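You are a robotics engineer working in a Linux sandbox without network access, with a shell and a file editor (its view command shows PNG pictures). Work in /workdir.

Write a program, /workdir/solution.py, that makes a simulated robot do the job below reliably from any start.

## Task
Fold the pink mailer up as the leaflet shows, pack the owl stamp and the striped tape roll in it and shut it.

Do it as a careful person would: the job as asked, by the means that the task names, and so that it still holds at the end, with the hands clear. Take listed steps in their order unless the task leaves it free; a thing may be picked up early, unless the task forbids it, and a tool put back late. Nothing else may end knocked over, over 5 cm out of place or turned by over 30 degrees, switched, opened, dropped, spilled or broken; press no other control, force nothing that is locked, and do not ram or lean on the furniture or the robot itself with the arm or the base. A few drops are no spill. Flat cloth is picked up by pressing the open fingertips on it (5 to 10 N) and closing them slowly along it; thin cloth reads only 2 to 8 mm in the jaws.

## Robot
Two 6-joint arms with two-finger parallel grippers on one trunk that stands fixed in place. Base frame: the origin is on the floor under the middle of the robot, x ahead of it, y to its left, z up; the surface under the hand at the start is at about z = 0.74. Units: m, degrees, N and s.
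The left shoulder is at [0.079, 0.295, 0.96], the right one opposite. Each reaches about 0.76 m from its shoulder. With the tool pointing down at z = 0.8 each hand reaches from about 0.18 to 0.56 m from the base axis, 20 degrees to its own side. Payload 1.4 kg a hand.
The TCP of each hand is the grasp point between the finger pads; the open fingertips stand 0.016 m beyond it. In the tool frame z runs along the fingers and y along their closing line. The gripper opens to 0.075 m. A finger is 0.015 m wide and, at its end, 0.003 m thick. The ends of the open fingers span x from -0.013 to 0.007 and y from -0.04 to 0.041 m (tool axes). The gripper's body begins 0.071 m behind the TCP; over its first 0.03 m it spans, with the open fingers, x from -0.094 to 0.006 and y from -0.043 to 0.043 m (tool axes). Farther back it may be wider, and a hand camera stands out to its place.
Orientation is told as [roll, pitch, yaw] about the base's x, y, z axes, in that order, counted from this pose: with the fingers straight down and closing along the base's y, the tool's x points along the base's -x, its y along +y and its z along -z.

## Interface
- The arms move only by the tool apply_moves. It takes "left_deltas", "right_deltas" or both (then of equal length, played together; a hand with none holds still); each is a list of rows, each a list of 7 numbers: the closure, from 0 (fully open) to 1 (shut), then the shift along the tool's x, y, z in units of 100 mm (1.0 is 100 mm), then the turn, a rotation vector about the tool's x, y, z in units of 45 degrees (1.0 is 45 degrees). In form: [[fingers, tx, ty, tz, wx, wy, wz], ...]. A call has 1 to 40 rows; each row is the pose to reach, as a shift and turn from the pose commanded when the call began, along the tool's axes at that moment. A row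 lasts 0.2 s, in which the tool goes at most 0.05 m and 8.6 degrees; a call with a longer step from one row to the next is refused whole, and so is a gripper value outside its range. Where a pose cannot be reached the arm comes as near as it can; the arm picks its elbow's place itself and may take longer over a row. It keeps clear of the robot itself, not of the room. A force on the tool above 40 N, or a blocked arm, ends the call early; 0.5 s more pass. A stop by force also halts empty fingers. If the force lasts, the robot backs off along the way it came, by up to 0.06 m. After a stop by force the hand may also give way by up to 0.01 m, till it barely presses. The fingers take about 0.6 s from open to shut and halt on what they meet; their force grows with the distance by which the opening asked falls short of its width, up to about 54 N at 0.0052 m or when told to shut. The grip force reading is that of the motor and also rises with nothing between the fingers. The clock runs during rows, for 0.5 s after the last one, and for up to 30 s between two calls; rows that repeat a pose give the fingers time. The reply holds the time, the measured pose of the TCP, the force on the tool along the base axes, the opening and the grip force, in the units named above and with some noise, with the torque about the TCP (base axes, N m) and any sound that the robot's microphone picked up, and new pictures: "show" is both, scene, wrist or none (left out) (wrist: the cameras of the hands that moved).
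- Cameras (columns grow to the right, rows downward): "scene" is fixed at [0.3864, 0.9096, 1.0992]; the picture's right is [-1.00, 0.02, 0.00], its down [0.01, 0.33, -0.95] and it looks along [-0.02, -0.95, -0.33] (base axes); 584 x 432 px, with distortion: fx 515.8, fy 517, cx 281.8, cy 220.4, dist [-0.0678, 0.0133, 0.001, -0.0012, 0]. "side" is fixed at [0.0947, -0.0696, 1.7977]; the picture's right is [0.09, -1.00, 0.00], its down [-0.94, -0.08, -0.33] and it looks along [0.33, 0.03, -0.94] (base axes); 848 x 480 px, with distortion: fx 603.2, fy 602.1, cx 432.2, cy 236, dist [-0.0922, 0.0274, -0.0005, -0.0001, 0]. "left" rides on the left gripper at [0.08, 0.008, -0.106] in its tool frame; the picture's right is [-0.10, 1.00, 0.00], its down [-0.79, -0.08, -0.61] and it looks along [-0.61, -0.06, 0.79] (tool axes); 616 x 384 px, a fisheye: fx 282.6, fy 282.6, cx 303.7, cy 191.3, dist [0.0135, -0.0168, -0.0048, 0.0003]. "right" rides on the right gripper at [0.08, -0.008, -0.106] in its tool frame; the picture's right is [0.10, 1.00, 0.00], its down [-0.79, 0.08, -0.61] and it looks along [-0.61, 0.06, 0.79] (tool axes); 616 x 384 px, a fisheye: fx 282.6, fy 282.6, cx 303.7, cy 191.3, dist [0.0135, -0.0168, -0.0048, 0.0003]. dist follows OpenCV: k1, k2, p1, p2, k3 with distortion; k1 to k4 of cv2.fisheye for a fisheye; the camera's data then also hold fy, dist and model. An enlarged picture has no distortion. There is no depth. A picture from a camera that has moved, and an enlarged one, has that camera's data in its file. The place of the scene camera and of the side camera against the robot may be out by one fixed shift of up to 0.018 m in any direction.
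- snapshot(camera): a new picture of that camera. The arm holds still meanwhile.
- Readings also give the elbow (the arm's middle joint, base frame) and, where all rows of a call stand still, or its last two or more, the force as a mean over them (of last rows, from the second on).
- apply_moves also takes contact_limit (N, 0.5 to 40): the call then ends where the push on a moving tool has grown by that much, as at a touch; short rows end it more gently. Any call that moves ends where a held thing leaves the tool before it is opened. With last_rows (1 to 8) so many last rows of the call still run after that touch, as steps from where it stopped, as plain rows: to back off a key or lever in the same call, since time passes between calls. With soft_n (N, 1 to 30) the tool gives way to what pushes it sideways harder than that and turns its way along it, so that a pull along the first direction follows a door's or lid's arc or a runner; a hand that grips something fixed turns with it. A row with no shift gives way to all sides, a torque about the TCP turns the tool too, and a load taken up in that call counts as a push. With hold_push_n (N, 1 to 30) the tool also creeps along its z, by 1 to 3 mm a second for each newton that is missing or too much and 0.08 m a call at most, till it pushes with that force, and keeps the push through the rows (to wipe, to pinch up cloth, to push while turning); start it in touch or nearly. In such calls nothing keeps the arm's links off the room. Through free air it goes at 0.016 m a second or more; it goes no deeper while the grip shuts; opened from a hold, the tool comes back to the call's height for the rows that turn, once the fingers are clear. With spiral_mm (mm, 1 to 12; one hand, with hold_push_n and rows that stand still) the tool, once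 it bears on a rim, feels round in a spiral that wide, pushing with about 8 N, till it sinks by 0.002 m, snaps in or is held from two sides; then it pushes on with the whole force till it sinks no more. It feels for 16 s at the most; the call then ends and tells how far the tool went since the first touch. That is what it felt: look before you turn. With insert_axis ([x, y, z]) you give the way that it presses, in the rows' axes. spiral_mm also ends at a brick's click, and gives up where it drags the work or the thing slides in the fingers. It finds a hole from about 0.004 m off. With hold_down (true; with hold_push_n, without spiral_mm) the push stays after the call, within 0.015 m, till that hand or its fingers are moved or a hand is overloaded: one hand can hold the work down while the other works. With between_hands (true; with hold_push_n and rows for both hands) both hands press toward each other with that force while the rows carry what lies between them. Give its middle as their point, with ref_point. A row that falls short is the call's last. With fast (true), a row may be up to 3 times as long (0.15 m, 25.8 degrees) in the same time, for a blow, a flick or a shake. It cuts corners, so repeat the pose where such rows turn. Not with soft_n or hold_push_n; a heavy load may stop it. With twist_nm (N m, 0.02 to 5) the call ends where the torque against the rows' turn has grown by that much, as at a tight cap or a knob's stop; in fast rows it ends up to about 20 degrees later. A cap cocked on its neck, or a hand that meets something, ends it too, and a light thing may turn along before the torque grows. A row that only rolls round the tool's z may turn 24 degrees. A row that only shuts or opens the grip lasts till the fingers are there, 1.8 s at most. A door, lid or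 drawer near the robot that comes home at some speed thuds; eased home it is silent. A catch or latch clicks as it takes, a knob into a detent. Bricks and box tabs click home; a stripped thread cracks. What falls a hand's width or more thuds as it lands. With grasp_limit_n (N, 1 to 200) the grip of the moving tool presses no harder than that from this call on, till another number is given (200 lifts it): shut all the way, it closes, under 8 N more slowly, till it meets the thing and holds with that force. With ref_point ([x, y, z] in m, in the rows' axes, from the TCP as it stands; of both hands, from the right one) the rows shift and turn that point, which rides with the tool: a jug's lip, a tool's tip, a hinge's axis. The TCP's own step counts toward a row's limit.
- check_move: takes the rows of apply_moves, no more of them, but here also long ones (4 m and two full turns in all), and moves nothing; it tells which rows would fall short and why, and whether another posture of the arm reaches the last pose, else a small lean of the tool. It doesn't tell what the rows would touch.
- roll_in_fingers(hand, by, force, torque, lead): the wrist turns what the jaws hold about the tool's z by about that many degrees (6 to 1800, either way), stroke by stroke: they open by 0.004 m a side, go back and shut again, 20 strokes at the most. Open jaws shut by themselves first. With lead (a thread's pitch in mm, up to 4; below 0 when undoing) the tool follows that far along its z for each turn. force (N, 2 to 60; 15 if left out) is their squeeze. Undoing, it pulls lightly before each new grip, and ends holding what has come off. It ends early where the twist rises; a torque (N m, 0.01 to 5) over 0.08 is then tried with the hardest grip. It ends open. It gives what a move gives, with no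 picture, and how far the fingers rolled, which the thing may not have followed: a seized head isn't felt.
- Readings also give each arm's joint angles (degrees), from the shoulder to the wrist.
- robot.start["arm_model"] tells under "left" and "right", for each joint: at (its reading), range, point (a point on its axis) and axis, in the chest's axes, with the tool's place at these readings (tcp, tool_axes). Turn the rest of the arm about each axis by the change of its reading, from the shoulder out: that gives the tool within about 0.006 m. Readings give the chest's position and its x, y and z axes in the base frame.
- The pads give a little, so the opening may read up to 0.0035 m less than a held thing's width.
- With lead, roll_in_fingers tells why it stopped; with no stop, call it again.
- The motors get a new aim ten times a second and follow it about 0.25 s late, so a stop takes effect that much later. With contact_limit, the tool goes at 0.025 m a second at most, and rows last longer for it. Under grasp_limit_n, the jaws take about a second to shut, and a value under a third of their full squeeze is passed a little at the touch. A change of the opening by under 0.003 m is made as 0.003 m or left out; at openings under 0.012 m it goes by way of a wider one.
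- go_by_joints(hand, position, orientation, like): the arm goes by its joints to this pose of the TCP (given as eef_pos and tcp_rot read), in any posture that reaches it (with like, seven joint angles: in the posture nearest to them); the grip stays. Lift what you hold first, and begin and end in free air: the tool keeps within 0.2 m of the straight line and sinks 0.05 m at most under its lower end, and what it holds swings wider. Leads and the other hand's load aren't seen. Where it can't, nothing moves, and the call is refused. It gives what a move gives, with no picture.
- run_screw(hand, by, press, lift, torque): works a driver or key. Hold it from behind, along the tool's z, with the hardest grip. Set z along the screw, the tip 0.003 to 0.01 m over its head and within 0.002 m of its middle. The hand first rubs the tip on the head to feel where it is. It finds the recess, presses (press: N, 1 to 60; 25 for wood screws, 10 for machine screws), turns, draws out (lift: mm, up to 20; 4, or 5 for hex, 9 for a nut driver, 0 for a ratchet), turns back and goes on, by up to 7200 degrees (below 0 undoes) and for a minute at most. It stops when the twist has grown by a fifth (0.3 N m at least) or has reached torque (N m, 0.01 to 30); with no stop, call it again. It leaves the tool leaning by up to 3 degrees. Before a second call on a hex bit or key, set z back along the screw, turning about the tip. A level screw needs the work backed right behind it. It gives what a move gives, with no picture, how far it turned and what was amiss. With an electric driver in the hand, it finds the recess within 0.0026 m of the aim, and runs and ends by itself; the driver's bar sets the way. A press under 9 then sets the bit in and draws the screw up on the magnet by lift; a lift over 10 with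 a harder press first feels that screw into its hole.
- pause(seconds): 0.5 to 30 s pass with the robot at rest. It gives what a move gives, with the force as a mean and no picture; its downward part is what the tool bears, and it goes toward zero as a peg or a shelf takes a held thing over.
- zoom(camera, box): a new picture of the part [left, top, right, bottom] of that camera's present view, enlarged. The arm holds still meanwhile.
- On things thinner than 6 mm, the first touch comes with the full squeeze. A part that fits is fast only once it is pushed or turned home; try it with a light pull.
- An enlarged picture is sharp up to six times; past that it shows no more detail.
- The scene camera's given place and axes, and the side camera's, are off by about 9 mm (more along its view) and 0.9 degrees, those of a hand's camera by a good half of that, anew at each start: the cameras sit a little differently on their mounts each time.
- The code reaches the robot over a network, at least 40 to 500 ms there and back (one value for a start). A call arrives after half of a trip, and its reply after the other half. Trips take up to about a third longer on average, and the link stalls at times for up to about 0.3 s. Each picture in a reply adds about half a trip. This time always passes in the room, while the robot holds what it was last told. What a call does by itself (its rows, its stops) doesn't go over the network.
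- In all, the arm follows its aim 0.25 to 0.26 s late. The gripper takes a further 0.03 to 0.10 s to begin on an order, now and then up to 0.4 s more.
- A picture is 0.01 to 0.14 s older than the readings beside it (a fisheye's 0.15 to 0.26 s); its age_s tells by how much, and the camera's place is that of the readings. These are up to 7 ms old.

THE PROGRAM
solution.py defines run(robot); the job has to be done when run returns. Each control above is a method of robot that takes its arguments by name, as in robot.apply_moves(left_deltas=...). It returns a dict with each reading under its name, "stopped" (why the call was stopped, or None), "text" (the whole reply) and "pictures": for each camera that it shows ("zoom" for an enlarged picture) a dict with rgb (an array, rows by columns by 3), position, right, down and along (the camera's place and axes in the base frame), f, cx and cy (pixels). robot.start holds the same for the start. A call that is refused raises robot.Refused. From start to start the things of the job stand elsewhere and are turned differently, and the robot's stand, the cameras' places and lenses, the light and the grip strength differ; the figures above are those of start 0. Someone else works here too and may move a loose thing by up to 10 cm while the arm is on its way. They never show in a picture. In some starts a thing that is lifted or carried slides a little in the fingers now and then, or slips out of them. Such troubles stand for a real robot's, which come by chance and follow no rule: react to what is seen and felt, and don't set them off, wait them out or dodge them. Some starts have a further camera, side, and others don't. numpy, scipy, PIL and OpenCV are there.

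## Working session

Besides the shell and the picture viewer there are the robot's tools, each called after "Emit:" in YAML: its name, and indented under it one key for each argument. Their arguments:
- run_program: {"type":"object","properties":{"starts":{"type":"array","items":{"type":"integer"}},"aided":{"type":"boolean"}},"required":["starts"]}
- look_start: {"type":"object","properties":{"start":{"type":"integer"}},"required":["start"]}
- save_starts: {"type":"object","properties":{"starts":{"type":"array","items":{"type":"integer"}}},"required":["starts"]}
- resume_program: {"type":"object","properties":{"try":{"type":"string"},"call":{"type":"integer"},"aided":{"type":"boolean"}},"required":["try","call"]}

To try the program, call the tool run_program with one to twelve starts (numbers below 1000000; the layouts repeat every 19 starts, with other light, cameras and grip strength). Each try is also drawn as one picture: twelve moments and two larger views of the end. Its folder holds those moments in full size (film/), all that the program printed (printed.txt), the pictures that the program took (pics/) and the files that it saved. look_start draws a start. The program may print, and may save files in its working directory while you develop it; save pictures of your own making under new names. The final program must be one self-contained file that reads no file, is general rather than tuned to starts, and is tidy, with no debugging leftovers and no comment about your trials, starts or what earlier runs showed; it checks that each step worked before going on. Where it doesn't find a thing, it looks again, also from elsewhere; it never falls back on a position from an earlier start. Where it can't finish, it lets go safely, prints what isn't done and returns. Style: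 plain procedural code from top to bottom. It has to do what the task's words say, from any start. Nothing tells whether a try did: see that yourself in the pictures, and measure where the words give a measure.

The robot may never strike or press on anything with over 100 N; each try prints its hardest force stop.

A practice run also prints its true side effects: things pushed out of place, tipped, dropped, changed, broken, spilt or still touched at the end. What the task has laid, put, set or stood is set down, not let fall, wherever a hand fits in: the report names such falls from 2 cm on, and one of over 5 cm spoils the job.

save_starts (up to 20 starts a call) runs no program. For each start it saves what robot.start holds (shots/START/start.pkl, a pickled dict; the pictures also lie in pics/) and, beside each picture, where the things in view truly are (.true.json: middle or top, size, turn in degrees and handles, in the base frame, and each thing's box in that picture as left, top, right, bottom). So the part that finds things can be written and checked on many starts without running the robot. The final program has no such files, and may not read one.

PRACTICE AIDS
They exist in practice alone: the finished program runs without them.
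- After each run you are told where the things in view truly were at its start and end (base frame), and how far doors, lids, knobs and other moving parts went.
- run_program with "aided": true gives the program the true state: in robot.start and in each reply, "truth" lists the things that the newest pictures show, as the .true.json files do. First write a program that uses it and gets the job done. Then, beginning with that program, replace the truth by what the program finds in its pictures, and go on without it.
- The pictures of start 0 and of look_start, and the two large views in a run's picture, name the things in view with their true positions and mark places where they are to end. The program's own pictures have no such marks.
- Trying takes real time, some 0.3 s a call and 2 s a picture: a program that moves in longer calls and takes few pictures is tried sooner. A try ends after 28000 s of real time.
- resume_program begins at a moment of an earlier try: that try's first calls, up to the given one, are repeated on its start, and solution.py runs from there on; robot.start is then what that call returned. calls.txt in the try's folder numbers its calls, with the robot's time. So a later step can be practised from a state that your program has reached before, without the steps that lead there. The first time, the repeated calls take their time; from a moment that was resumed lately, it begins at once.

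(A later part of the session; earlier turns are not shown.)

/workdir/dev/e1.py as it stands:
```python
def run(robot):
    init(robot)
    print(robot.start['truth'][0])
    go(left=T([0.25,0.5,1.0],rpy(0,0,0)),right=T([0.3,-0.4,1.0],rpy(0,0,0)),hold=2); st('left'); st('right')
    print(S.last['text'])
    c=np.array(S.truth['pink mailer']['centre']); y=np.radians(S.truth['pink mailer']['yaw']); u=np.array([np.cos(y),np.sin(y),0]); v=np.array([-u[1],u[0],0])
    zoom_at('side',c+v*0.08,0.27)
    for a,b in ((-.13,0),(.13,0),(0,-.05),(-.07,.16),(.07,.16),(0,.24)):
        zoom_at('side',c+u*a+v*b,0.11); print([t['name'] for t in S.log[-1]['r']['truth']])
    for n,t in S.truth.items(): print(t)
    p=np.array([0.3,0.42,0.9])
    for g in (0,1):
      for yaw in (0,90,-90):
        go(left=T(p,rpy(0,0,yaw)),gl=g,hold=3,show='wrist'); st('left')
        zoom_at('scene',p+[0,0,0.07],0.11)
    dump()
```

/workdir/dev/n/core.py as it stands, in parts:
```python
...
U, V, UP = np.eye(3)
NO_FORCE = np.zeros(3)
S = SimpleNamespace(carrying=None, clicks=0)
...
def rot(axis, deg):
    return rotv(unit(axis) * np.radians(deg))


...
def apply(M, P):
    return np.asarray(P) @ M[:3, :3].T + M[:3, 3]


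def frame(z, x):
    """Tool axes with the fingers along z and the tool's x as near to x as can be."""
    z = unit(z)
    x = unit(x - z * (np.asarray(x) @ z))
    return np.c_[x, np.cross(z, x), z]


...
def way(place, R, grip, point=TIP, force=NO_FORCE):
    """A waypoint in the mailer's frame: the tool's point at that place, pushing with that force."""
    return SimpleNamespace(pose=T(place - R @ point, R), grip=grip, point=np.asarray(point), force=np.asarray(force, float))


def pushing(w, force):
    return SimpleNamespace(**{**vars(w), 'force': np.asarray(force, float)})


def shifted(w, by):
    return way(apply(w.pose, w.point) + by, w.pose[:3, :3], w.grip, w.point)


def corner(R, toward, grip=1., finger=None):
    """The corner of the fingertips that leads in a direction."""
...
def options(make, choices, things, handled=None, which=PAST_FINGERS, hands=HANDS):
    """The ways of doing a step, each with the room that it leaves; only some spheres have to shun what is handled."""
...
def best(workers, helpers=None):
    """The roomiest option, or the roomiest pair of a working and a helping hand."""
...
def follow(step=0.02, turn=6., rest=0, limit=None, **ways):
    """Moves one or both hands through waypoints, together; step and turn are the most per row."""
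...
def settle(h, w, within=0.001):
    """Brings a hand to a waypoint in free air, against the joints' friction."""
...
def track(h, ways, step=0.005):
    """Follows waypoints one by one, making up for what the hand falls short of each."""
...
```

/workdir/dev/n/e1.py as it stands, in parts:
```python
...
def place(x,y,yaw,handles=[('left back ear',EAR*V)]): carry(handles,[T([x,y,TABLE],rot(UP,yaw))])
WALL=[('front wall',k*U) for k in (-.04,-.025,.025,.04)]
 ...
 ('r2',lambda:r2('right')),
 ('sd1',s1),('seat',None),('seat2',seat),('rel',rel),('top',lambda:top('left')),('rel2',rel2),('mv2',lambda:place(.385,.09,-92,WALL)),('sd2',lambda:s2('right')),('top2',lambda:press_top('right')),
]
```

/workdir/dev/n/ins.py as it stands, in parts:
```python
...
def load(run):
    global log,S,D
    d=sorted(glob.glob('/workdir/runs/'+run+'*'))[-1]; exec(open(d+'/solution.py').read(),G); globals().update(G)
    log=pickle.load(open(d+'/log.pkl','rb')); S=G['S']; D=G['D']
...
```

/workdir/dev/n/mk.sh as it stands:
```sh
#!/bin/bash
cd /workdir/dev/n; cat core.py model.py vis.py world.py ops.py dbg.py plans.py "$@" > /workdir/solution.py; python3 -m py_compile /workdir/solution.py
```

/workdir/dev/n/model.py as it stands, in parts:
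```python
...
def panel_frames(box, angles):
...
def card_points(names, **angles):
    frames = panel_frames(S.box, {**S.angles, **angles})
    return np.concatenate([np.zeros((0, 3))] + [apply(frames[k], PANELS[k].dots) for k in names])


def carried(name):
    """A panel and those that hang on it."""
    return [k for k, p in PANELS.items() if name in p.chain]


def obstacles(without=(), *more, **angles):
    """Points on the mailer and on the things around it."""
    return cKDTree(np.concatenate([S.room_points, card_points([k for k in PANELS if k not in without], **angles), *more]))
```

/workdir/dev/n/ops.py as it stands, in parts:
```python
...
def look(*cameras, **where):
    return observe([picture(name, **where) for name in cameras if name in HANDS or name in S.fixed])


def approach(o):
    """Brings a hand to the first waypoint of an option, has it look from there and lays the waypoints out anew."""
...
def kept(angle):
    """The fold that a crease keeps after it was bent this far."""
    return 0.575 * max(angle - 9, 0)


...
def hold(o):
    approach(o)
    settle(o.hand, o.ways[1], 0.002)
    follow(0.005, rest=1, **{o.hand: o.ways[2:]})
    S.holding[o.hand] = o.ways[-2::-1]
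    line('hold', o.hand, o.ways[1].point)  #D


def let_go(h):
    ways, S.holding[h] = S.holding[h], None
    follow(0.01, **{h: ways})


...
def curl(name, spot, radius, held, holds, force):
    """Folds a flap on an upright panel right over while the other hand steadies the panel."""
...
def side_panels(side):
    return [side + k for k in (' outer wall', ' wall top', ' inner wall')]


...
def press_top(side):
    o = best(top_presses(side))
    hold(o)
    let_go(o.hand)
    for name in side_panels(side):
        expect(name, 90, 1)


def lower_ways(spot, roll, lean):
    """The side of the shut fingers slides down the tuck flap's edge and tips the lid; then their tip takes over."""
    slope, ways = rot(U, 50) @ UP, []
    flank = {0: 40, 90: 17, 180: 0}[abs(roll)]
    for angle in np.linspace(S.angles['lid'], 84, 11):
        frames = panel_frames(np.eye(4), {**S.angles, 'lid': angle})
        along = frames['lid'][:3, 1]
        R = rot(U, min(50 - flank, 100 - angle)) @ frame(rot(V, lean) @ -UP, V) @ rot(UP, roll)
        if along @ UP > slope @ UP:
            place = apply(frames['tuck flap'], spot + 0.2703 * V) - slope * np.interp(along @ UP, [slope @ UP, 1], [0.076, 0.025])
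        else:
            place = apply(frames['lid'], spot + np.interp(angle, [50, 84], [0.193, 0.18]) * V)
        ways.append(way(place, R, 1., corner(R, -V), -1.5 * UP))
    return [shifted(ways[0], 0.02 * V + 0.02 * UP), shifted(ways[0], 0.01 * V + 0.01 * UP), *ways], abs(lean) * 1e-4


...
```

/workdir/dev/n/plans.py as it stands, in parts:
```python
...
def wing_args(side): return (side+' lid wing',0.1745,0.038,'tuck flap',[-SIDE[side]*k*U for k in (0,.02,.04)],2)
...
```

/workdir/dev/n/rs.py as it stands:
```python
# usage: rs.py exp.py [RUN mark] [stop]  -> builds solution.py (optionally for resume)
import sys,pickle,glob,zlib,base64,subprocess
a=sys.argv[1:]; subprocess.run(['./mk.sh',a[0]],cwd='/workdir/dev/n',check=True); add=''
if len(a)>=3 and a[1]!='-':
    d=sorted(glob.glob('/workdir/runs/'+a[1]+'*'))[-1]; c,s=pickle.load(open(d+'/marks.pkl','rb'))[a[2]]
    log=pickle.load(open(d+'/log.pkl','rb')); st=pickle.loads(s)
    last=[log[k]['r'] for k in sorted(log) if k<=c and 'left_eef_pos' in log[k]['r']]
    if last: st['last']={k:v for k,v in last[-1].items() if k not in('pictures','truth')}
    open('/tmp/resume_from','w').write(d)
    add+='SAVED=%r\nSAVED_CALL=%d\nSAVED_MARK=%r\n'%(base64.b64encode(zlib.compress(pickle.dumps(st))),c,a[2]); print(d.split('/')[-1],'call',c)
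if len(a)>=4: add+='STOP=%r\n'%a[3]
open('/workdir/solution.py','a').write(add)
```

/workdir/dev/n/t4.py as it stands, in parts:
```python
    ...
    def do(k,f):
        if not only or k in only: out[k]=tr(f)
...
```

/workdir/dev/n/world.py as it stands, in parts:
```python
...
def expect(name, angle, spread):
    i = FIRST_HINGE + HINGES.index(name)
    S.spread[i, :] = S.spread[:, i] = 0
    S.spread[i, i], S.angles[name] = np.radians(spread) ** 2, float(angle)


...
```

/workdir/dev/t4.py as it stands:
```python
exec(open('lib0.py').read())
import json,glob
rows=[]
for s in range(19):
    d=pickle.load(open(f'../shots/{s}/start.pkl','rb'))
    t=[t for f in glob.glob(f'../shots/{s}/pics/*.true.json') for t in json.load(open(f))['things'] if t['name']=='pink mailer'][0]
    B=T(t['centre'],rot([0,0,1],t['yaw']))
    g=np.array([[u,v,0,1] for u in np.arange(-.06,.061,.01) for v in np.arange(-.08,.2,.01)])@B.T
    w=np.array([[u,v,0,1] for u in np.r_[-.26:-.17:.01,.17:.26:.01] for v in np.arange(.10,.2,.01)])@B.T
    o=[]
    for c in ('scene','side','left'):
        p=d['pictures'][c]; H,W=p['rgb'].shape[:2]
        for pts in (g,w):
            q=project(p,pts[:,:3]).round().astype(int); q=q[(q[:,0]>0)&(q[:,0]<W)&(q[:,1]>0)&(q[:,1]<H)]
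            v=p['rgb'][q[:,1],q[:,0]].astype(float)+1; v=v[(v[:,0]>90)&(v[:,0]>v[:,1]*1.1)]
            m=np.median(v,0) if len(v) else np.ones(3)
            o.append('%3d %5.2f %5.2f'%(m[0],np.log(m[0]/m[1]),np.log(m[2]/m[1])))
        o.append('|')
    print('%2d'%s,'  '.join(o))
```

```bash
cd /workdir/runs; ls; ls 040_start6 | head -30; ls 040_start6/film; tail -20 040_start6/printed.txt; cat /workdir/dev/n/t4.py /workdir/dev/n/fake.py /workdir/dev/n/dry.py /workdir/dev/n/ins.py
```

```text
002_start0
003_start8
004_start15
005_start6
006_start6
007_start6
008_start6
009_start6
010_start6
011_start6
012_start6
013_start6
014_start6
015_start6
016_start6
017_start8
018_start6
019_start6
020_start6
021_start6
022_start6
023_start6
024_start6
025_start6
026_start6
027_start6
028_start6
029_start6
030_start6
031_start6
032_start6
033_start6
034_start6
035_start6
036_start6
037_start6
038_start6
039_start6
040_start6
calls.txt
film
film.png
log.pkl
marks.pkl
pics
printed.txt
solution.py
v353_right.jpg
v366_right.jpg
v366_scene.jpg
v369_left.jpg
v374_right.jpg
v423_right.jpg
v423_scene.jpg
v426_left.jpg
00_680s.png
01_716s.png
02_716s.png
03_755s.png
04_755s.png
05_798s.png
06_798s.png
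07_842s.png
08_842s.png
09_891s.png
10_891s.png
11_906s.png
405 t [42 0 30] t850 r[37 1.7 32.8] F[0.9 1 -0.9] o49.0 box 373,104,-92,0 row=88.3 rwt=95.2 riw=38.5
406 t [50 0 21] t852 r[43.3 2.2 27.5] F[0.9 1.3 -1.9] o41.2 box 373,104,-92,0 rfe=90.3 row=90.3 rwt=99 riw=43.3
407 t [59 0 15] t854 r[55.9 2.9 19.3] F[0.8 1.5 -2.2] o31.7 box 373,104,-92,0 riw=60
   MSG 408 ['stopped in row 2 (right hand): the held thing left the tool; the commanded pose is now the measured one']
409 scrape [64 0 14] g4.1 t858 r[57.2 3.6 20.1] F[0.7 0.7 -2.2] o26.0 box 372,106,-91,0 rbe=91 rwt=90.5 riw=71.7
   MSG 410 ['stopped in row 2 (right hand): the held thing left the tool; the commanded pose is now the measured one']
411 scrape [69 0 13] g1.8 t860 r[60.1 5.3 21.7] F[0.8 0.6 -2.2] o20.9 box 373,108,-91,0 rfe=89.4 rbe=89.4 row=89 rwt=82.4 riw=84.9
412 scrape [75 0 13] g0.3 t862 r[67.2 6.2 19.2] F[0.8 -0.2 -1.2] o15.4 box 373,108,-90,0 row=89.7 rwt=69.7 riw=106.6
413 scrape [81 0 13] g3.9 t864 r[69.9 9.1 20.9] F[0.8 -0.5 -1.3] o10.1 box 373,108,-91,0 riw=109.3
414 slide 9.8 4 g5.0 t865 r[74.7 8.6 19.5] F[-0.3 0.9 -6.7] o10.3 box 373,108,-91,0
415 slide 9.8 7 g3.8 t867 r[74.8 7.6 17] F[0.1 0.7 -8.7] o10.1 box 373,108,-91,0
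   MSG 416 ['heard: click', 'stopped in row 3 (right hand): the held thing left the tool; the commanded pose is now the measured one']
418 slide 9.8 10 g0.6 t871 r[74.4 2.5 7.2] F[1.3 -0 -7.6] o9.7 box 374,109,-90,0 liw=89.2 rwt=82 riw=98.3
   box moved [-6 0.9] 1.0
423 see right,scene 0.63  t880 box 374,108,-90,0 low=89.6 lwt=90.3 riw=97.5
423 == MARK sd2 cpu9 t880 box 374,108,-90,0 fw=90.6 bw=87.5 lfe=89.6 lbe=89.7 low=89.6 lwt=90.3 liw=89.1 llw=1 rfe=89.5 rbe=89.5 row=89.6 rwt=81.8 riw=97.5 rlw=-1.3
  go left room 48/48 [45 38 90 46 83 -46] press_ways [0.083 -0.025 0.064] [0 1 0] 0.75 -1 -10 15
426 see left 0.78  t896 box 374,108,-90,0 bw=89.3
430 hold t904 l[81.4 -28.2 64.1] F[-0.6 0.4 -11.1] o18.9 box 374,108,-90,0 rwt=94.6 riw=84.7
431 == MARK top2 cpu14 t906 box 374,108,-90,0 fw=90.6 bw=89.4 lfe=89.6 lbe=89.7 low=89.6 lwt=90.3 liw=89.1 llw=1 rfe=89.5 rbe=89.5 row=89.6 rwt=94.6 riw=84.7 rlw=-1.3
import sys,subprocess
exec(open('fake.py').read())
r=setup(4); G['begin'](r); globals().update(G)
for h in HANDS: S.offset[h]*=0
def tr(f):
    try: o=f(); return '%s%2.0f'%((o[0] if isinstance(o,tuple) else o).hand[0],S.room*1000)
    except Trouble: return ' --'
def row(x,y,yaw,only=None):
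    S.box=T([x,y,TABLE],rot(UP,yaw)); a=S.angles; a.update(dict.fromkeys(HINGES,0.)); out={}
    def do(k,f):
        if not only or k in only: out[k]=tr(f)
    a.update({'left back ear':101,'right back ear':101})
    do('ffl',lambda:best(options(flip_ways,product(['front wall'],[k*0.045*U for k in (-1,1)],(1,-1),LEANS,[.008]),obstacles())))
    a.update({'front wall':14,'left inner wall':17,'right inner wall':17})
    do('fsw',lambda:plan_sweep(*FRONT)); a['front wall']=85
    for s in HANDS: do(s[0]+'ea',lambda:plan_curl(*ear_args(s))); a[s+' front ear']=101
    for s in HANDS:
        a['back wall']=0; do(s[0]+'r1',lambda:best(raisings(s,(5,20,35),60)))
        a['back wall']=29; R=raisings(s,(44,50,56),87); a['back wall']=87
        do(s[0]+'r2',lambda:best(R)); do(OTHER[s][0]+'s1',lambda:best(side_options(OTHER[s]),R))
        a['back wall']=0; do(s[0]+'r0',lambda:best(raisings(s,(44,50,56),87))); a['back wall']=87
    for s in HANDS:
        a.update(dict.fromkeys(side_panels(OTHER[s]),90)); a.update(dict(zip(side_panels(s),(0,0,17))))
        do(s[0]+'s2',lambda:best(side_options(s),side_holds(OTHER[s])))
    for s in HANDS: a.update(dict.fromkeys(side_panels(s),90))
    for s in HANDS: do(s[0]+'wi',lambda:plan_curl(*wing_args(s))); a[s+' lid wing']=101
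    lid=carried('lid')
    do('low',lambda:best(options(lower_ways,product([k*U for k in (-.03,.03)],(0,90,-90,180),(-20,0,20)),obstacles(lid)))); a['lid']=44
    do('tuk',lambda:best(options(tuck_ways,product([k*U for k in (-.03,.03)],(1,-1),range(-30,31,15)),obstacles(lid+['front wall']))))
    return out
if __name__=='__main__':
    for i,p in enumerate(eval(sys.argv[1])):
        o=row(*p,sys.argv[2:])
        if not i: print('              ',*o)
        print('%.2f %.2f %4d '%p,*o.values(),flush=True)
# dry run of solution.py against a perfect kinematic robot: checks planning only
import sys,pickle,json,glob,time
import numpy as np
src=open('/workdir/solution.py').read(); G={}; exec(src,G); S=G['S']; D=G['D']
from scipy.spatial.transform import Rotation as Rot
class Refused(Exception): pass
class Fake:
    Refused=Refused
    def __init__(s,n):
        s.start=pickle.load(open('/workdir/shots/%d/start.pkl'%n,'rb')); tr={}
        for f in glob.glob('/workdir/shots/%d/pics/*.true.json'%n):
            for t in json.load(open(f))['things']: tr[t['name']]=t
        s.start['truth']=list(tr.values()); s.r={k:v for k,v in s.start.items() if k not in('pictures','truth')}; s.r['text']=''; s.r['stopped']=None
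        s.rows=0; s.calls=0
    def apply_moves(s,**k):
        s.r=dict(s.r); n=0
        for h in G['HANDS']:
            if h+'_deltas' in k:
                R=np.array(k[h+'_deltas']); n=len(R); assert n<=40 and R[:,0].min()>=0 and R[:,0].max()<=1,R[:,0]
                M=[np.eye(4)]+[G['T'](r[1:4]/10,G['rotv'](np.radians(r[4:]*45))) for r in R]
                for a,b in zip(M,M[1:]):
                    d=G['apart'](a,b); assert d[0]<=0.05 and d[1]<=8.6,d
                P=S.command[h]@M[-1]; q=G['ik'](h,P)[0]
                s.r[h+'_eef_pos']=P[:3,3]; s.r[h+'_tcp_rot']=Rot.from_matrix(P[:3,:3]*[-1,1,-1]).as_euler('xyz',degrees=True)
                s.r[h+'_joint angles']=np.insert(q,2,0); s.r[h+'_opening']=0.075*(1-R[-1,0])
        s.r['time_s']+=0.2*n+0.6; return s.r
    def pause(s,seconds): return s.r
def setup(n):
    r=Fake(n); D.truth={}; D.pics=False; G['observe']=lambda *a,**k:1.; G['picture']=lambda *a,**k:None; G['dump']=lambda:None
    G['line']=lambda *a:None; G['retrim']=lambda *a:0.; G['scan']=lambda *a:None
    return r
# dry run of the built solution.py (resume or start N) on a perfect robot
exec(open('/workdir/dev/n/fake.py').read())
import os; os.chdir('/tmp')
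r=setup(int(sys.argv[1]) if len(sys.argv)>1 else 6)
if 'SAVED' in G:
    log=pickle.load(open(open('/tmp/resume_from').read()+'/log.pkl','rb')); c=G['SAVED_CALL']
    r.start=log[c]['r']; r.r=dict(pickle.loads(G['zlib'].decompress(G['base64'].b64decode(G['SAVED'])))['last']); r.r['text']=''; r.r['stopped']=None
f0=G['flip']
def flip(name,*a,**k): f0(name,*a,**k); S.angles[name]=16
G['tang']=lambda:S.angles
G['line']=lambda t,*a:print(t,'t%.0f'%S.last['time_s']) if 'MARK' in t else None
tb=G['tbox']; G['tbox']=lambda:S.box if S.box[2,3] else tb()
G.update(flip=flip); G['run'](r)
# usage: exec in python: load('023'); at(call) restores S to the state after that call
import sys,pickle,glob,numpy as np
G={}; 
def load(run):
    global log,S,D
    d=sorted(glob.glob('/workdir/runs/'+run+'*'))[-1]; exec(open(d+'/solution.py').read(),G); globals().update(G)
    log=pickle.load(open(d+'/log.pkl','rb')); S=G['S']; D=G['D']
def at(c):
    vars(S).update(pickle.loads(log[c]['state'])); S.arm=S.arm_saved; S.fixed=S.fixed_meta
    S.last=[log[k]['r'] for k in sorted(log) if k<=c and 'left_eef_pos' in log[k]['r']][-1]; D.calls=c
    for k in sorted(log):
        if k<=c:
            for t in log[k]['r'].get('truth') or []: D.truth[t['name']]=t
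    if c+1 in log: S.command=pickle.loads(log[c+1]['state'])['command']
```

```bash
cd /workdir/dev/n; python3 - <<'E'
s=open('e1.py').read()
s=s.replace("('top2',lambda:press_top('right')),\n","('top2',lambda:press_top('right')),\n ('lwi',lambda:curl(*wing_args('left'))),('rwi',lambda:curl(*wing_args('right'))),\n")
open('e1.py','w').write(s)
E
python3 rs.py e1.py 040 top2; python3 dry.py; cat /workdir/shots/6/pics/000_scene.true.json | python3 -c "
import json,sys
for t in json.load(sys.stdin)['things']: print(t)"
```

```text
040_start6 call 431
  go right room 57/15 [35 36 71 44 55 -44] clamp_ways tuck flap [0.04 0 0] 1 -45 2 180
  go left room 15/15 [-6 43 79 63 60 81] curl_ways left lid wing 0.174 0.038 -1 30
== MARK lwi cpu11 t954
  go left room 24/19 [10 27 88 61 60 100] clamp_ways tuck flap [0 0 0] 1 30 2 180
  go right room 19/19 [20 38 92 19 36 -52] curl_ways right lid wing 0.174 0.038 1 60
== MARK rwi cpu11 t996
{'name': 'pink mailer', 'centre': [0.419, 0.116, 0.741], 'size': [0.176, 0.103, 0.003], 'yaw': -105.0, 'tilt': 0, 'foot_top_z': [0.74, 0.743], 'box': [243, 252, 358, 320]}
{'name': 'owl stamp', 'centre': [0.41, -0.171, 0.753], 'size': [0.042, 0.05, 0.019], 'yaw': 165.0, 'tilt': 0, 'foot_top_z': [0.744, 0.763], 'box': [346, 201, 375, 221]}
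{'name': 'pink mailer inside', 'top': [0.423, 0.115, 0.743], 'size': [0.132, 0.076], 'yaw': -105.0}
{'name': 'striped tape roll', 'centre': [0.383, -0.249, 0.753], 'size': [0.048, 0.048, 0.018], 'yaw': -20.0, 'tilt': 0, 'foot_top_z': [0.744, 0.762], 'box': [372, 192, 395, 208]}
{'name': 'order tray', 'centre': [0.397, -0.209, 0.744], 'size': [0.12, 0.18, 0.008], 'yaw': 160.0, 'tilt': 0, 'foot_top_z': [0.74, 0.748], 'box': [325, 190, 417, 233]}
{'name': 'pink mailer right inner wall', 'centre': [0.371, -0.067, 0.741], 'handles': [[0.365, -0.09, 0.741]], 'moves': 'turns', 'axis': [-0.97, 0.25, 0.0], 'pivot': [0.379, -0.037, 0.741], 'now': -0.0, 'shut_open': [90.0, 0.0], 'box': [334, 228, 393, 256]}
{'name': 'pink mailer right wall top', 'centre': [0.38, -0.034, 0.741], 'moves': 'turns', 'axis': [-0.97, 0.25, 0.0], 'pivot': [0.381, -0.031, 0.741], 'now': -0.0, 'shut_open': [90.0, 0.0], 'box': [332, 239, 377, 257]}
{'name': 'pink mailer front wall', 'centre': [0.339, 0.137, 0.741], 'moves': 'turns', 'axis': [0.25, 0.97, 0.0], 'pivot': [0.369, 0.129, 0.741], 'now': 0.0, 'shut_open': [90.0, 0.0], 'box': [294, 272, 389, 338]}
{'name': 'pink mailer right outer wall', 'centre': [0.388, 0.0, 0.741], 'moves': 'turns', 'axis': [-0.97, 0.25, 0.0], 'pivot': [0.397, 0.03, 0.741], 'now': -0.0, 'shut_open': [90.0, 0.0], 'box': [310, 239, 378, 272]}
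{'name': 'pink mailer right front ear', 'centre': [0.313, 0.032, 0.741], 'handles': [[0.312, 0.015, 0.741]], 'moves': 'turns', 'axis': [-0.97, 0.25, 0.0], 'pivot': [0.316, 0.055, 0.741], 'now': -0.0, 'shut_open': [90.0, 0.0], 'box': [359, 262, 394, 285]}
{'name': 'pink mailer left front ear', 'centre': [0.367, 0.24, 0.741], 'handles': [[0.375, 0.256, 0.741]], 'moves': 'turns', 'axis': [0.97, -0.25, 0.0], 'pivot': [0.36, 0.219, 0.741], 'now': -0.0, 'shut_open': [90.0, 0.0], 'box': [277, 320, 327, 349]}
{'name': 'pink mailer right back ear', 'centre': [0.471, -0.009, 0.741], 'handles': [[0.463, -0.024, 0.741]], 'moves': 'turns', 'axis': [-0.97, 0.25, 0.0], 'pivot': [0.478, 0.012, 0.741], 'now': 0.0, 'shut_open': [90.0, 0.0], 'box': [284, 235, 322, 252]}
{'name': 'pink mailer left outer wall', 'centre': [0.449, 0.232, 0.741], 'moves': 'turns', 'axis': [0.97, -0.25, 0.0], 'pivot': [0.441, 0.201, 0.741], 'now': -0.0, 'shut_open': [90.0, 0.0], 'box': [212, 294, 293, 342]}
{'name': 'pink mailer right lid wing', 'centre': [0.552, -0.023, 0.741], 'handles': [[0.556, -0.047, 0.741]], 'moves': 'turns', 'axis': [-0.97, 0.25, 0.0], 'pivot': [0.557, 0.0, 0.741], 'now': 0.0, 'shut_open': [90.0, 0.0], 'box': [245, 222, 284, 242]}
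{'name': 'pink mailer left wall top', 'centre': [0.458, 0.266, 0.741], 'moves': 'turns', 'axis': [0.97, -0.25, 0.0], 'pivot': [0.457, 0.262, 0.741], 'now': -0.0, 'shut_open': [90.0, 0.0], 'box': [212, 313, 262, 343]}
{'name': 'pink mailer back wall', 'centre': [0.499, 0.095, 0.741], 'moves': 'turns', 'axis': [-0.25, -0.97, 0.0], 'pivot': [0.469, 0.103, 0.741], 'now': -0.0, 'shut_open': [90.0, 0.0], 'box': [217, 241, 309, 293]}
```

Emit:
resume_program:
  try: "040_start6"
  call: 431
  aided: true

```text
start 6: the program ran to its end; ended at 1034 s after 67 calls; force stops 0; side effects: none; picture: runs/041_start6/film.png
truly, at the start (base frame, m): pink mailer middle [0.419, 0.116, 0.741], turned -105.0 degrees; owl stamp middle [0.41, -0.171, 0.753], turned 165.0 degrees; pink mailer inside top [0.423, 0.115, 0.743], turned -105.0 degrees; striped tape roll middle [0.383, -0.249, 0.753], turned -20.0 degrees; order tray middle [0.397, -0.209, 0.744], turned 160.0 degrees; pink mailer right inner wall middle [0.371, -0.067, 0.741], turned to -0.0 degrees (shut 90.0, open 0.0); pink mailer right wall top middle [0.38, -0.034, 0.741], turned to -0.0 degrees (shut 90.0, open 0.0); pink mailer front wall middle [0.339, 0.137, 0.741], turned to 0.0 degrees (shut 90.0, open 0.0); pink mailer right outer wall middle [0.388, 0.0, 0.741], turned to -0.0 degrees (shut 90.0, open 0.0); pink mailer right front ear middle [0.313, 0.032, 0.741], turned to -0.0 degrees (shut 90.0, open 0.0); pink mailer left front ear middle [0.367, 0.24, 0.741], turned to -0.0 degrees (shut 90.0, open 0.0); pink mailer right back ear middle [0.471, -0.009, 0.741], turned to 0.0 degrees (shut 90.0, open 0.0); pink mailer left outer wall middle [0.449, 0.232, 0.741], turned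 to -0.0 degrees (shut 90.0, open 0.0); pink mailer right lid wing middle [0.552, -0.023, 0.741], turned to 0.0 degrees (shut 90.0, open 0.0); pink mailer left wall top middle [0.458, 0.266, 0.741], turned to -0.0 degrees (shut 90.0, open 0.0); pink mailer back wall middle [0.499, 0.095, 0.741], turned to -0.0 degrees (shut 90.0, open 0.0)
truly, at the end (base frame, m): pink mailer middle [0.373, 0.108, 0.741], turned -91.0 degrees; owl stamp middle [0.418, -0.156, 0.753], turned 163.0 degrees; pink mailer inside top [0.377, 0.108, 0.743], turned -91.0 degrees; striped tape roll middle [0.388, -0.232, 0.753], turned -22.0 degrees; pink mailer tuck flap middle [0.423, 0.108, 0.932], turned to 0.5 degrees (shut 90.0, open 0.0); pink mailer right lid wing middle [0.4, 0.033, 0.854], turned to 93.5 degrees (shut 90.0, open 0.0); pink mailer right wall top middle [0.372, 0.023, 0.804], turned to 94.5 degrees (shut 90.0, open 0.0); pink mailer lid middle [0.424, 0.108, 0.854], turned to -0.0 degrees (shut 90.0, open 0.0); pink mailer right back ear middle [0.401, 0.023, 0.771], turned to 89.5 degrees (shut 90.0, open 0.0); pink mailer right outer wall middle [0.372, 0.02, 0.773], turned to 89.6 degrees (shut 90.0, open 0.0); pink mailer right inner wall middle [0.372, 0.027, 0.773], turned to 84.9 degrees (shut 90.0, open 0.0); pink mailer left lid wing middle [0.402, 0.184, 0.854], turned to 93.2 degrees (shut 90.0, open 0.0); pink mailer right front ear middle [0.343, 0.024, 0.771], turned to 89.5 degrees (shut 90.0, open 0.0); order tray middle [0.404, -0.193, 0.744], turned 158.0 degrees; pink mailer back wall middle [0.424, 0.108, 0.773], turned to 90.4 degrees (shut 90.0, open 0.0); pink mailer left wall top middle [0.374, 0.194, 0.805], turned to 90.1 degrees (shut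 90.0, open 0.0)
truly, parts that move: pink mailer right inner wall turns from 90 (shut) to 0 (open) degrees: -0 at the start, -0 to 109.7 on the way, 84.9 at the end; pink mailer right wall top turns from 90 (shut) to 0 (open) degrees: -0 at the start, -0.5 to 99 on the way, 94.5 at the end; pink mailer front wall turns from 90 (shut) to 0 (open) degrees: 0 at the start, 0 to 91.1 on the way, 90.4 at the end; pink mailer right outer wall turns from 90 (shut) to 0 (open) degrees: -0 at the start, -0.1 to 90.4 on the way, 89.6 at the end; pink mailer right front ear turns from 90 (shut) to 0 (open) degrees: -0 at the start, -0 to 91.9 on the way, 89.5 at the end; pink mailer left front ear turns from 90 (shut) to 0 (open) degrees: -0 at the start, -0 to -0 on the way, -0 at the end; pink mailer right back ear turns from 90 (shut) to 0 (open) degrees: 0 at the start, 0 to 92.9 on the way, 89.5 at the end; pink mailer left outer wall turns from 90 (shut) to 0 (open) degrees: -0 at the start, -0 to 90.3 on the way, 89.6 at the end
25] t968 l[-44.4 38.5 125.5] F[0.7 2.1 1] o17.0 box 370,108,-91,1 llw=160.6
460 pinched t970 l[-43.6 50.4 125.5] F[0.3 2.4 -0.3] o5.7 r[40.4 54.6 197.2] F[0.2 0.8 -0.7] o2.1 box 372,107,-90,1 l=0.8 llw=172
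464 see left,scene 0.73  t978 box 373,108,-91,0 l=-0.2 llw=93.2
464 == MARK lwi cpu13 t978 box 373,108,-91,0 fw=90.5 bw=90.3 tf=-1.1 lfe=89.6 lbe=89.7 low=89.6 lwt=90.2 liw=89.1 llw=93.2 rfe=89.5 rbe=89.5 row=89.6 rwt=94.6 riw=84.8 rlw=-1.2
  go left room 27/19 [10 25 90 59 60 100] clamp_ways tuck flap [0 0 0] 1 30 2 180
467 see left 0.55  t986 box 373,108,-91,0
471 hold t994 l[0 50.5 202.4] F[-0.9 1 -0.4] o2.1 box 373,108,-91,0 l=0.6 tf=-0.3
473 see left,scene 0.71  t994 box 373,108,-91,0
  go right room 19/19 [20 36 95 16 36 -51] curl_ways right lid wing 0.174 0.038 1 60
475 see right 0.60  t1000 box 373,108,-91,0
480 t [114 53 124] t1006 r[114.2 54.3 125.7] F[0.3 1 1.2] o55.9 box 373,108,-91,0 rlw=-0.7
481 t [114 45 124] t1008 r[111.8 46.4 128.4] F[0.6 -0 0.7] o55.9 box 373,108,-91,0 rlw=6.9
482 t [112 38 124] t1009 r[111.1 42.1 128.7] F[-0.1 -0.4 0.1] o55.9 box 373,108,-91,0 rlw=12.2
483 t [109 31 124] t1010 r[109.6 36.6 128.1] F[-1.4 -1 -0.6] o55.9 box 373,108,-91,0 tf=-0.9 rlw=18.7
484 t [104 24 124] t1012 r[102.3 23.5 125.8] F[-1.3 -0.9 -0.5] o55.9 box 373,108,-91,0 rlw=43.7
485 t [97 19 124] t1013 r[98 14.2 121.4] F[-1.9 -0.1 -0] o55.9 box 373,108,-91,0 rlw=58.6
486 t [90 16 124] t1014 r[90.7 9.6 119.6] F[-1.2 0.1 1] o55.9 box 373,108,-91,0 rlw=71.2
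487 t [83 14 124] t1016 r[81.3 11.9 125.7] F[-2 1 0.5] o55.9 box 373,108,-91,0 rlw=85
488 t [75 13 124] t1017 r[74.8 14.1 125.8] F[-2.7 1.4 0.2] o55.9 box 373,108,-91,0 rlw=95.2
489 t [67 14 124] t1018 r[63.7 11.6 125.8] F[-1.7 1.3 0.5] o41.2 box 373,108,-91,0 rlw=112.3
490 t [59 17 124] t1020 r[58 14.4 127.1] F[-2.2 1.7 -0.3] o38.2 box 373,108,-91,0 rlw=121.1
491 t [53 21 124] t1021 r[52 20.4 127.1] F[-2.6 1.9 -0.8] o31.5 box 373,108,-91,0 rlw=134.4
492 t [47 27 124] t1023 r[46.9 27.3 126.5] F[-2.7 2.1 -1.2] o25.8 box 373,108,-91,0 rlw=147.2
493 t [42 36 124] t1024 r[43.1 36.2 124.3] F[-2.2 2 -1.3] o16.8 box 373,108,-91,0 tf=-0.4 rlw=162.5
494 pinched t1026 r[43.4 47.8 123.3] F[-1.8 2.2 -2.2] o6.4 l[-0.5 50.8 202.7] F[-0.8 0.9 -0.6] o2.1 box 373,109,-91,0 tf=0.1 rlw=172
498 see right,scene 0.66  t1033 box 373,108,-91,0 l=-0 rlw=93.5
498 == MARK rwi cpu13 t1033 box 373,108,-91,0 fw=90.4 bw=90.4 lfe=89.6 lbe=89.7 low=89.6 lwt=90.1 liw=89.1 llw=93.2 rfe=89.5 rbe=89.5 row=89.6 rwt=94.5 riw=84.9 rlw=93.5
```

```bash
cd /workdir/dev/n; cat >> ops.py <<'E'


def lower_lid():
    o = best(options(lower_ways, product([k * U for k in (-0.03, 0.03)], (0, 90, -90, 180), (-20, 0, 20)), obstacles(carried('lid'))))
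    approach(o)
    h, ways = o.hand, o.ways
    settle(h, ways[1], 0.002)
    track(h, ways[2:])
    S.trim[h] *= 0
    back = [pushing(w, NO_FORCE) for w in ways[-2:-7:-1]]
    follow(0.01, **{h: back + [shifted(back[-1], 0.04 * UP + 0.01 * V)]})
    expect('lid', kept(84), 6)
    look(h, 'scene')


def tuck_in():
    o = best(options(tuck_ways, product([k * U for k in (-0.03, 0.03)], (1, -1), range(-30, 31, 15)), obstacles(carried('lid') + ['front wall'])))
    approach(o)
    h, ways = o.hand, o.ways
    settle(h, ways[1], 0.002)
    track(h, ways[2:], 0.004)
    S.trim[h] *= 0
    follow(0.01, **{h: [pushing(ways[-1], NO_FORCE), shifted(ways[-1], 0.06 * UP)]})
    expect('lid', 90, 6)
    expect('tuck flap', 90, 6)
    look(h, 'scene')
E
python3 - <<'E'
s=open('e1.py').read()
s=s.replace("('rwi',lambda:curl(*wing_args('right'))),\n","('rwi',lambda:curl(*wing_args('right'))),\n ('low',lower_lid),('mv3',lambda:place(.38,.09,-115,WALL)),('tuk',tuck_in),\n")
open('e1.py','w').write(s)
E
python3 rs.py e1.py 041 rwi; python3 dry.py
```

```text
041_start6 call 498
  go left room 48/48 [35 14 102 35 107 -61] lower_ways [-0.03 -0 -0] -90 0
== MARK low cpu1 t1064
  go left room 1/1 [5 26 133 20 60 94] carry_ways front wall [-0.04 -0 -0] -1 -30
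  box by hand [0.38 0.09] -115.0
== MARK mv3 cpu2 t1082
  go right room 50/50 [34 49 68 52 37 -12] tuck_ways [0.03 0 0] 1 30
== MARK tuk cpu3 t1121
```

```bash
cd /workdir/dev/n; python3 - <<'E'
s=open('e1.py').read()
s=s.replace("('low',lower_lid),('mv3',lambda:place(.38,.09,-115,WALL)),","('mv3',lambda:place(.38,.09,-115,WALL)),('low',lower_lid),")
open('e1.py','w').write(s)
E
python3 rs.py e1.py 041 rwi; python3 dry.py
```

```text
041_start6 call 498
  go right room 23/23 [56 60 57 64 89 -32] carry_ways front wall [0.04 0 0] -1 0
  box by hand [0.38 0.09] -115.0
== MARK mv3 cpu2 t1053
  go left room 60/60 [29 6 115 9 93 3] lower_ways [-0.03 -0 -0] 180 0
== MARK low cpu11 t1087
  go right room 50/50 [34 49 68 52 37 -12] tuck_ways [0.03 0 0] 1 30
== MARK tuk cpu11 t1128
```

Emit:
resume_program:
  try: "041_start6"
  call: 498
  aided: true

```text
start 6: the program ran to its end; ended at 1097 s after 27 calls; force stops 0; side effects: mailer flap is still touched; picture: runs/042_start6/film.png
truly, at the start (base frame, m): pink mailer middle [0.419, 0.116, 0.741], turned -105.0 degrees; owl stamp middle [0.41, -0.171, 0.753], turned 165.0 degrees; pink mailer inside top [0.423, 0.115, 0.743], turned -105.0 degrees; striped tape roll middle [0.383, -0.249, 0.753], turned -20.0 degrees; order tray middle [0.397, -0.209, 0.744], turned 160.0 degrees; pink mailer right inner wall middle [0.371, -0.067, 0.741], turned to -0.0 degrees (shut 90.0, open 0.0); pink mailer right wall top middle [0.38, -0.034, 0.741], turned to -0.0 degrees (shut 90.0, open 0.0); pink mailer front wall middle [0.339, 0.137, 0.741], turned to 0.0 degrees (shut 90.0, open 0.0); pink mailer right outer wall middle [0.388, 0.0, 0.741], turned to -0.0 degrees (shut 90.0, open 0.0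); pink mailer right front ear middle [0.313, 0.032, 0.741], turned to -0.0 degrees (shut 90.0, open 0.0); pink mailer left front ear middle [0.367, 0.24, 0.741], turned to -0.0 degrees (shut 90.0, open 0.0); pink mailer right back ear middle [0.471, -0.009, 0.741], turned to 0.0 degrees (shut 90.0, open 0.0); pink mailer left outer wall middle [0.449, 0.232, 0.741], turned to -0.0 degrees (shut 90.0, open 0.0); pink mailer right lid wing middle [0.552, -0.023, 0.741], turned to 0.0 degrees (shut 90.0, open 0.0); pink mailer left wall top middle [0.458, 0.266, 0.741], turned to -0.0 degrees (shut 90.0, open 0.0); pink mailer back wall middle [0.499, 0.095, 0.741], turned to -0.0 degrees (shut 90.0, open 0.0)
truly, at the end (base frame, m): pink mailer middle [0.355, 0.1, 0.741], turned -110.0 degrees; owl stamp middle [0.418, -0.156, 0.753], turned 163.0 degrees; pink mailer inside top [0.359, 0.098, 0.743], turned -110.0 degrees; striped tape roll middle [0.388, -0.232, 0.753], turned -22.0 degrees; pink mailer tuck flap middle [0.375, 0.092, 0.929], turned to 4.1 degrees (shut 90.0, open 0.0); pink mailer lid middle [0.392, 0.086, 0.853], turned to 10.7 degrees (shut 90.0, open 0.0); pink mailer left lid wing middle [0.397, 0.165, 0.848], turned to 93.2 degrees (shut 90.0, open 0.0); pink mailer right lid wing middle [0.345, 0.023, 0.848], turned to 93.4 degrees (shut 90.0, open 0.0); pink mailer left wall top middle [0.384, 0.18, 0.805], turned to 90.1 degrees (shut 90.0, open 0.0); pink mailer back wall middle [0.402, 0.082, 0.773], turned to 91.2 degrees (shut 90.0, open 0.0); pink mailer left inner wall middle [0.383, 0.176, 0.774], turned to 89.3 degrees (shut 90.0, open 0.0); pink mailer right wall top middle [0.325, 0.02, 0.804], turned to 94.4 degrees (shut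 90.0, open 0.0); pink mailer left outer wall middle [0.385, 0.183, 0.773], turned to 89.6 degrees (shut 90.0, open 0.0); pink mailer front wall middle [0.307, 0.117, 0.773], turned to 90.2 degrees (shut 90.0, open 0.0); pink mailer right inner wall middle [0.327, 0.023, 0.773], turned to 85.0 degrees (shut 90.0, open 0.0); pink mailer right outer wall middle [0.324, 0.017, 0.773], turned to 89.6 degrees (shut 90.0, open 0.0)
truly, parts that move: pink mailer right inner wall turns from 90 (shut) to 0 (open) degrees: -0 at the start, -0 to 85 on the way, 85 at the end; pink mailer right wall top turns from 90 (shut) to 0 (open) degrees: -0 at the start, -0 to 94.6 on the way, 94.4 at the end; pink mailer front wall turns from 90 (shut) to 0 (open) degrees: 0 at the start, 0 to 90.6 on the way, 90.2 at the end; pink mailer right outer wall turns from 90 (shut) to 0 (open) degrees: -0 at the start, -0 to 89.6 on the way, 89.6 at the end; pink mailer right front ear turns from 90 (shut) to 0 (open) degrees: -0 at the start, -0 to 89.5 on the way, 89.5 at the end; pink mailer left front ear turns from 90 (shut) to 0 (open) degrees: -0 at the start, -0 to 89.5 on the way, 89.5 at the end; pink mailer right back ear turns from 90 (shut) to 0 (open) degrees: 0 at the start, 0 to 89.5 on the way, 89.5 at the end; pink mailer left outer wall turns from 90 (shut) to 0 (open) degrees: -0 at the start, -0 to 89.6 on the way, 89.6 at the end
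  go right room 23/23 [56 60 57 64 89 -32] carry_ways front wall [0.04 0 0] -1 0
501 see right 0.47  t1047 box 373,108,-91,0 fw=90.4 bw=90.4 tf=0.5 lfe=89.6 lbe=89.7 low=89.6 lwt=90.1 liw=89.1 llw=93.2 rfe=89.5 rbe=89.5 row=89.6 rwt=94.5 riw=84.9 rlw=93.5
511 carried t1062 r[30 -65.7 47.7] F[-0.5 0.5 -6] o2.5 box 370,93,-114,1
  box by hand [0.38 0.089] -115.0
514 see right,scene 0.59  t1064 box 370,93,-114,0
514 == MARK mv3 cpu2 t1064 box 370,93,-114,0 fw=90.2 bw=90.4 lfe=89.5 lbe=89.7 low=89.6 lwt=90.1 liw=89.3 llw=93.2 rfe=89.5 rbe=89.5 row=89.6 rwt=94.4 riw=84.9 rlw=93.4
  go left room 60/60 [29 6 115 9 93 3] lower_ways [-0.03 -0 -0] 180 0
517 see left 0.86  t1085 box 370,93,-114,0
522 t [-30 72 204] t1092 l[-30.2 67.5 197.3] F[-0.7 -2.1 2.5] o0.0 box 370,93,-114,0 l=3.4
523 t [-30 50 202] t1094 l[-30.3 49 198.5] F[-0.7 -2.1 3] o0.0 box 356,98,-111,0 tf=1.3
524 t [-30 31 194] t1095 l[-30.8 33.5 197.6] F[-0.7 -2 2.1] o0.0 box 355,100,-110,0 bw=91.1 l=7.3 tf=2.1
525 t [-30 16 181] t1097 l[-30 24.1 194.8] F[-0.7 -1.6 -0.3] o0.0 box 355,100,-110,0 l=10.7 tf=4.1
TROUBLE the left hand is held up
```

View /workdir/runs/042_start6/film.png

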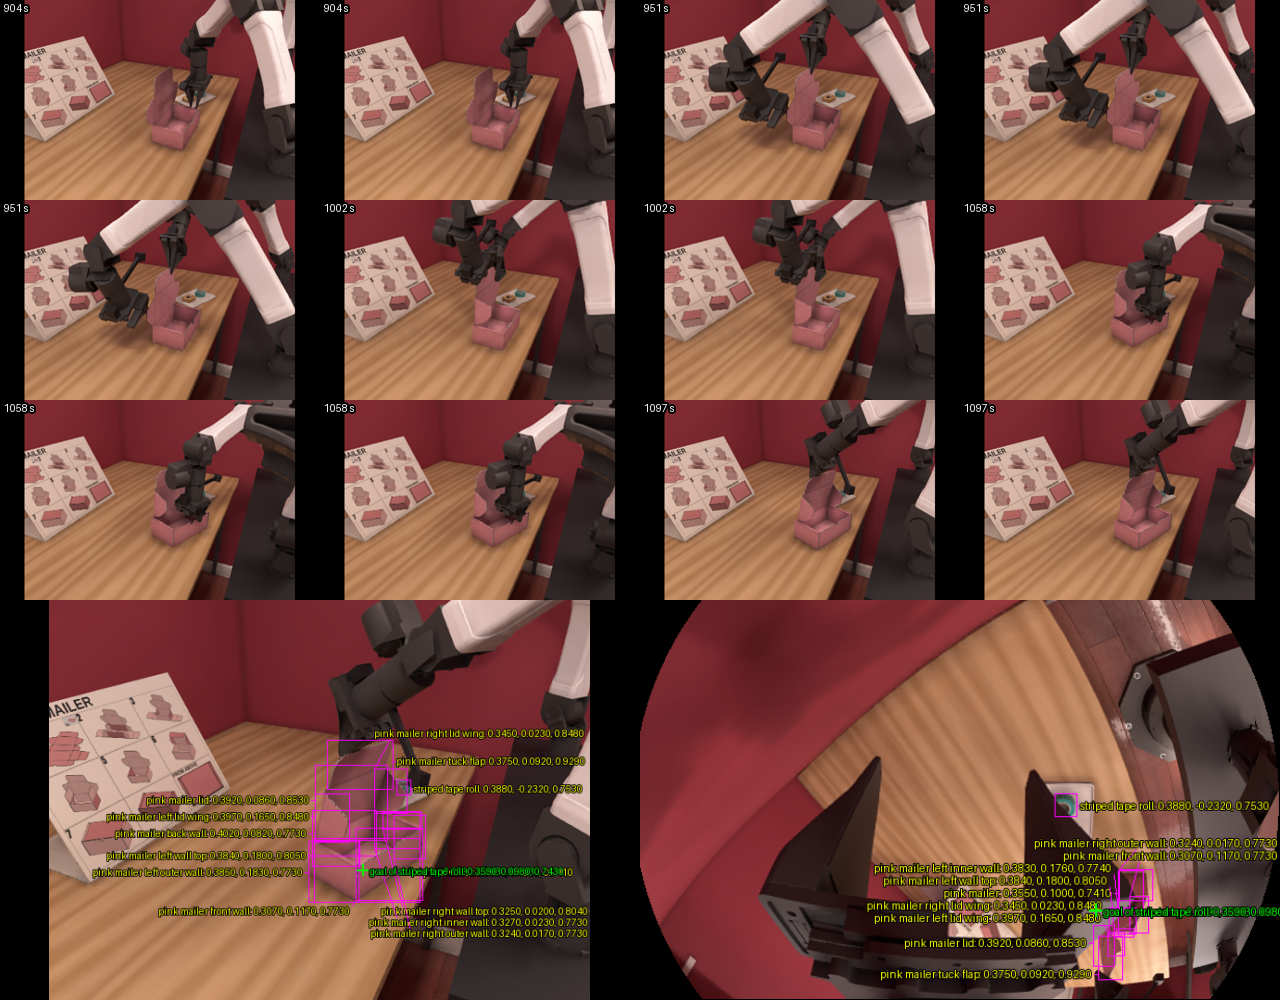

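```bash
cd /workdir/dev/n
python3 - <<'E'
s=open('ops.py').read()
a=s.index('def lower_ways'); b=s.index('TENT = ')
s=s[:a]+'''def lower_ways(spot, roll, tilt, lean):
    """The shut fingers push the lid over by the back of its tuck flap."""
    R, ways = rot(U, tilt) @ frame(rot(V, lean) @ -UP, V) @ rot(UP, roll), []
    for angle in np.linspace(S.angles['lid'], 88, 9):
        M = panel_frames(np.eye(4), {**S.angles, 'lid': angle})['tuck flap']
        ways.append(way(apply(M, spot + 0.257 * V), R, 1., corner(R, M[:3, 2]), 1.3 * M[:3, 2]))
    return [shifted(ways[0], 0.025 * V + 0.03 * UP), shifted(ways[0], 0.02 * V), *ways], (abs(lean) + abs(tilt)) * 1e-4


def plan_lower():
    swept = [card_points(carried('lid'), lid=a) for a in range(15, 91, 15)]
    spots = [s * 0.085 * U + k * V + 0.064 * UP for s in (-1, 1) for k in (-0.025, 0, 0.025)]
    return best(options(lower_ways, product([k * U for k in (-0.035, 0, 0.035)], (0, 90, -90, 180), (-20, 0, 20), (-25, 0, 25)), obstacles(carried('lid'))),
                options(press_ways, product(spots, [V], [0.7], (1, -1), range(-45, 46, 15), [12]), obstacles(side_panels('left') + side_panels('right'), *swept)))


'''+s[b:]
a=s.index('def lower_lid'); b=s.index('def tuck_in')
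s=s[:a]+'''def lower_lid():
    o, helper = plan_lower()
    hold(helper)
    approach(o)
    h, ways = o.hand, o.ways
    settle(h, ways[1], 0.002)
    track(h, ways[2:], 0.01)
    S.trim[h] *= 0
    back = [pushing(w, NO_FORCE) for w in ways[-2:-7:-1]]
    follow(0.01, **{h: back + [shifted(back[-1], 0.04 * UP + 0.01 * V)]})
    expect('lid', kept(86), 6)
    let_go(helper.hand)
    look(h, 'scene')


'''+s[b:]
open('ops.py','w').write(s)
s=open('t4.py').read()
s=s.replace("do('low',lambda:best(options(lower_ways,product([k*U for k in (-.03,.03)],(0,90,-90,180),(-20,0,20)),obstacles(lid))))","do('low',plan_lower)")
open('t4.py','w').write(s)
E
python3 rs.py e1.py 042 mv3; python3 dry.py; python3 t4.py "[(x,y,w) for x in (.33,.38,.43) for y in (.1,.2) for w in (-50,-70,-90,-115)]" low tuk
```

```text
042_start6 call 514
  go left room 23/23 [-3 52 88 65 51 53] press_ways [-0.085 -0.025 0.064] [0 1 0] 0.7 1 -45 12
  go right room 37/23 [34 32 72 54 77 61] lower_ways [0.035 0 0] 180 0 25
== MARK low cpu9 t1105
  go right room 50/50 [35 48 70 51 38 -12] tuck_ways [0.03 0 0] 1 30
== MARK tuk cpu9 t1138
               low tuk
0.33 0.10  -50  l34 l18
0.33 0.10  -70  l35 l11
0.33 0.10  -90  r28  --
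0.33 0.10 -115  r36 r34
0.33 0.20  -50  l31 l14
0.33 0.20  -70  l 9  --
0.33 0.20  -90  l 2  --
0.33 0.20 -115  r18 r10
0.38 0.10  -50  l15 l49
0.38 0.10  -70  l36  --
0.38 0.10  -90  r36  --
0.38 0.10 -115  r28 r48
0.38 0.20  -50   -- l13
0.38 0.20  -70  l15  --
0.38 0.20  -90  l 2  --
0.38 0.20 -115  r16  --
0.43 0.10  -50   -- l31
0.43 0.10  -70  l28  --
0.43 0.10  -90  l 2  --
0.43 0.10 -115  r16  --
0.43 0.20  -50   --  --
0.43 0.20  -70  l16  --
0.43 0.20  -90  l 2  --
0.43 0.20 -115  r12  --
```

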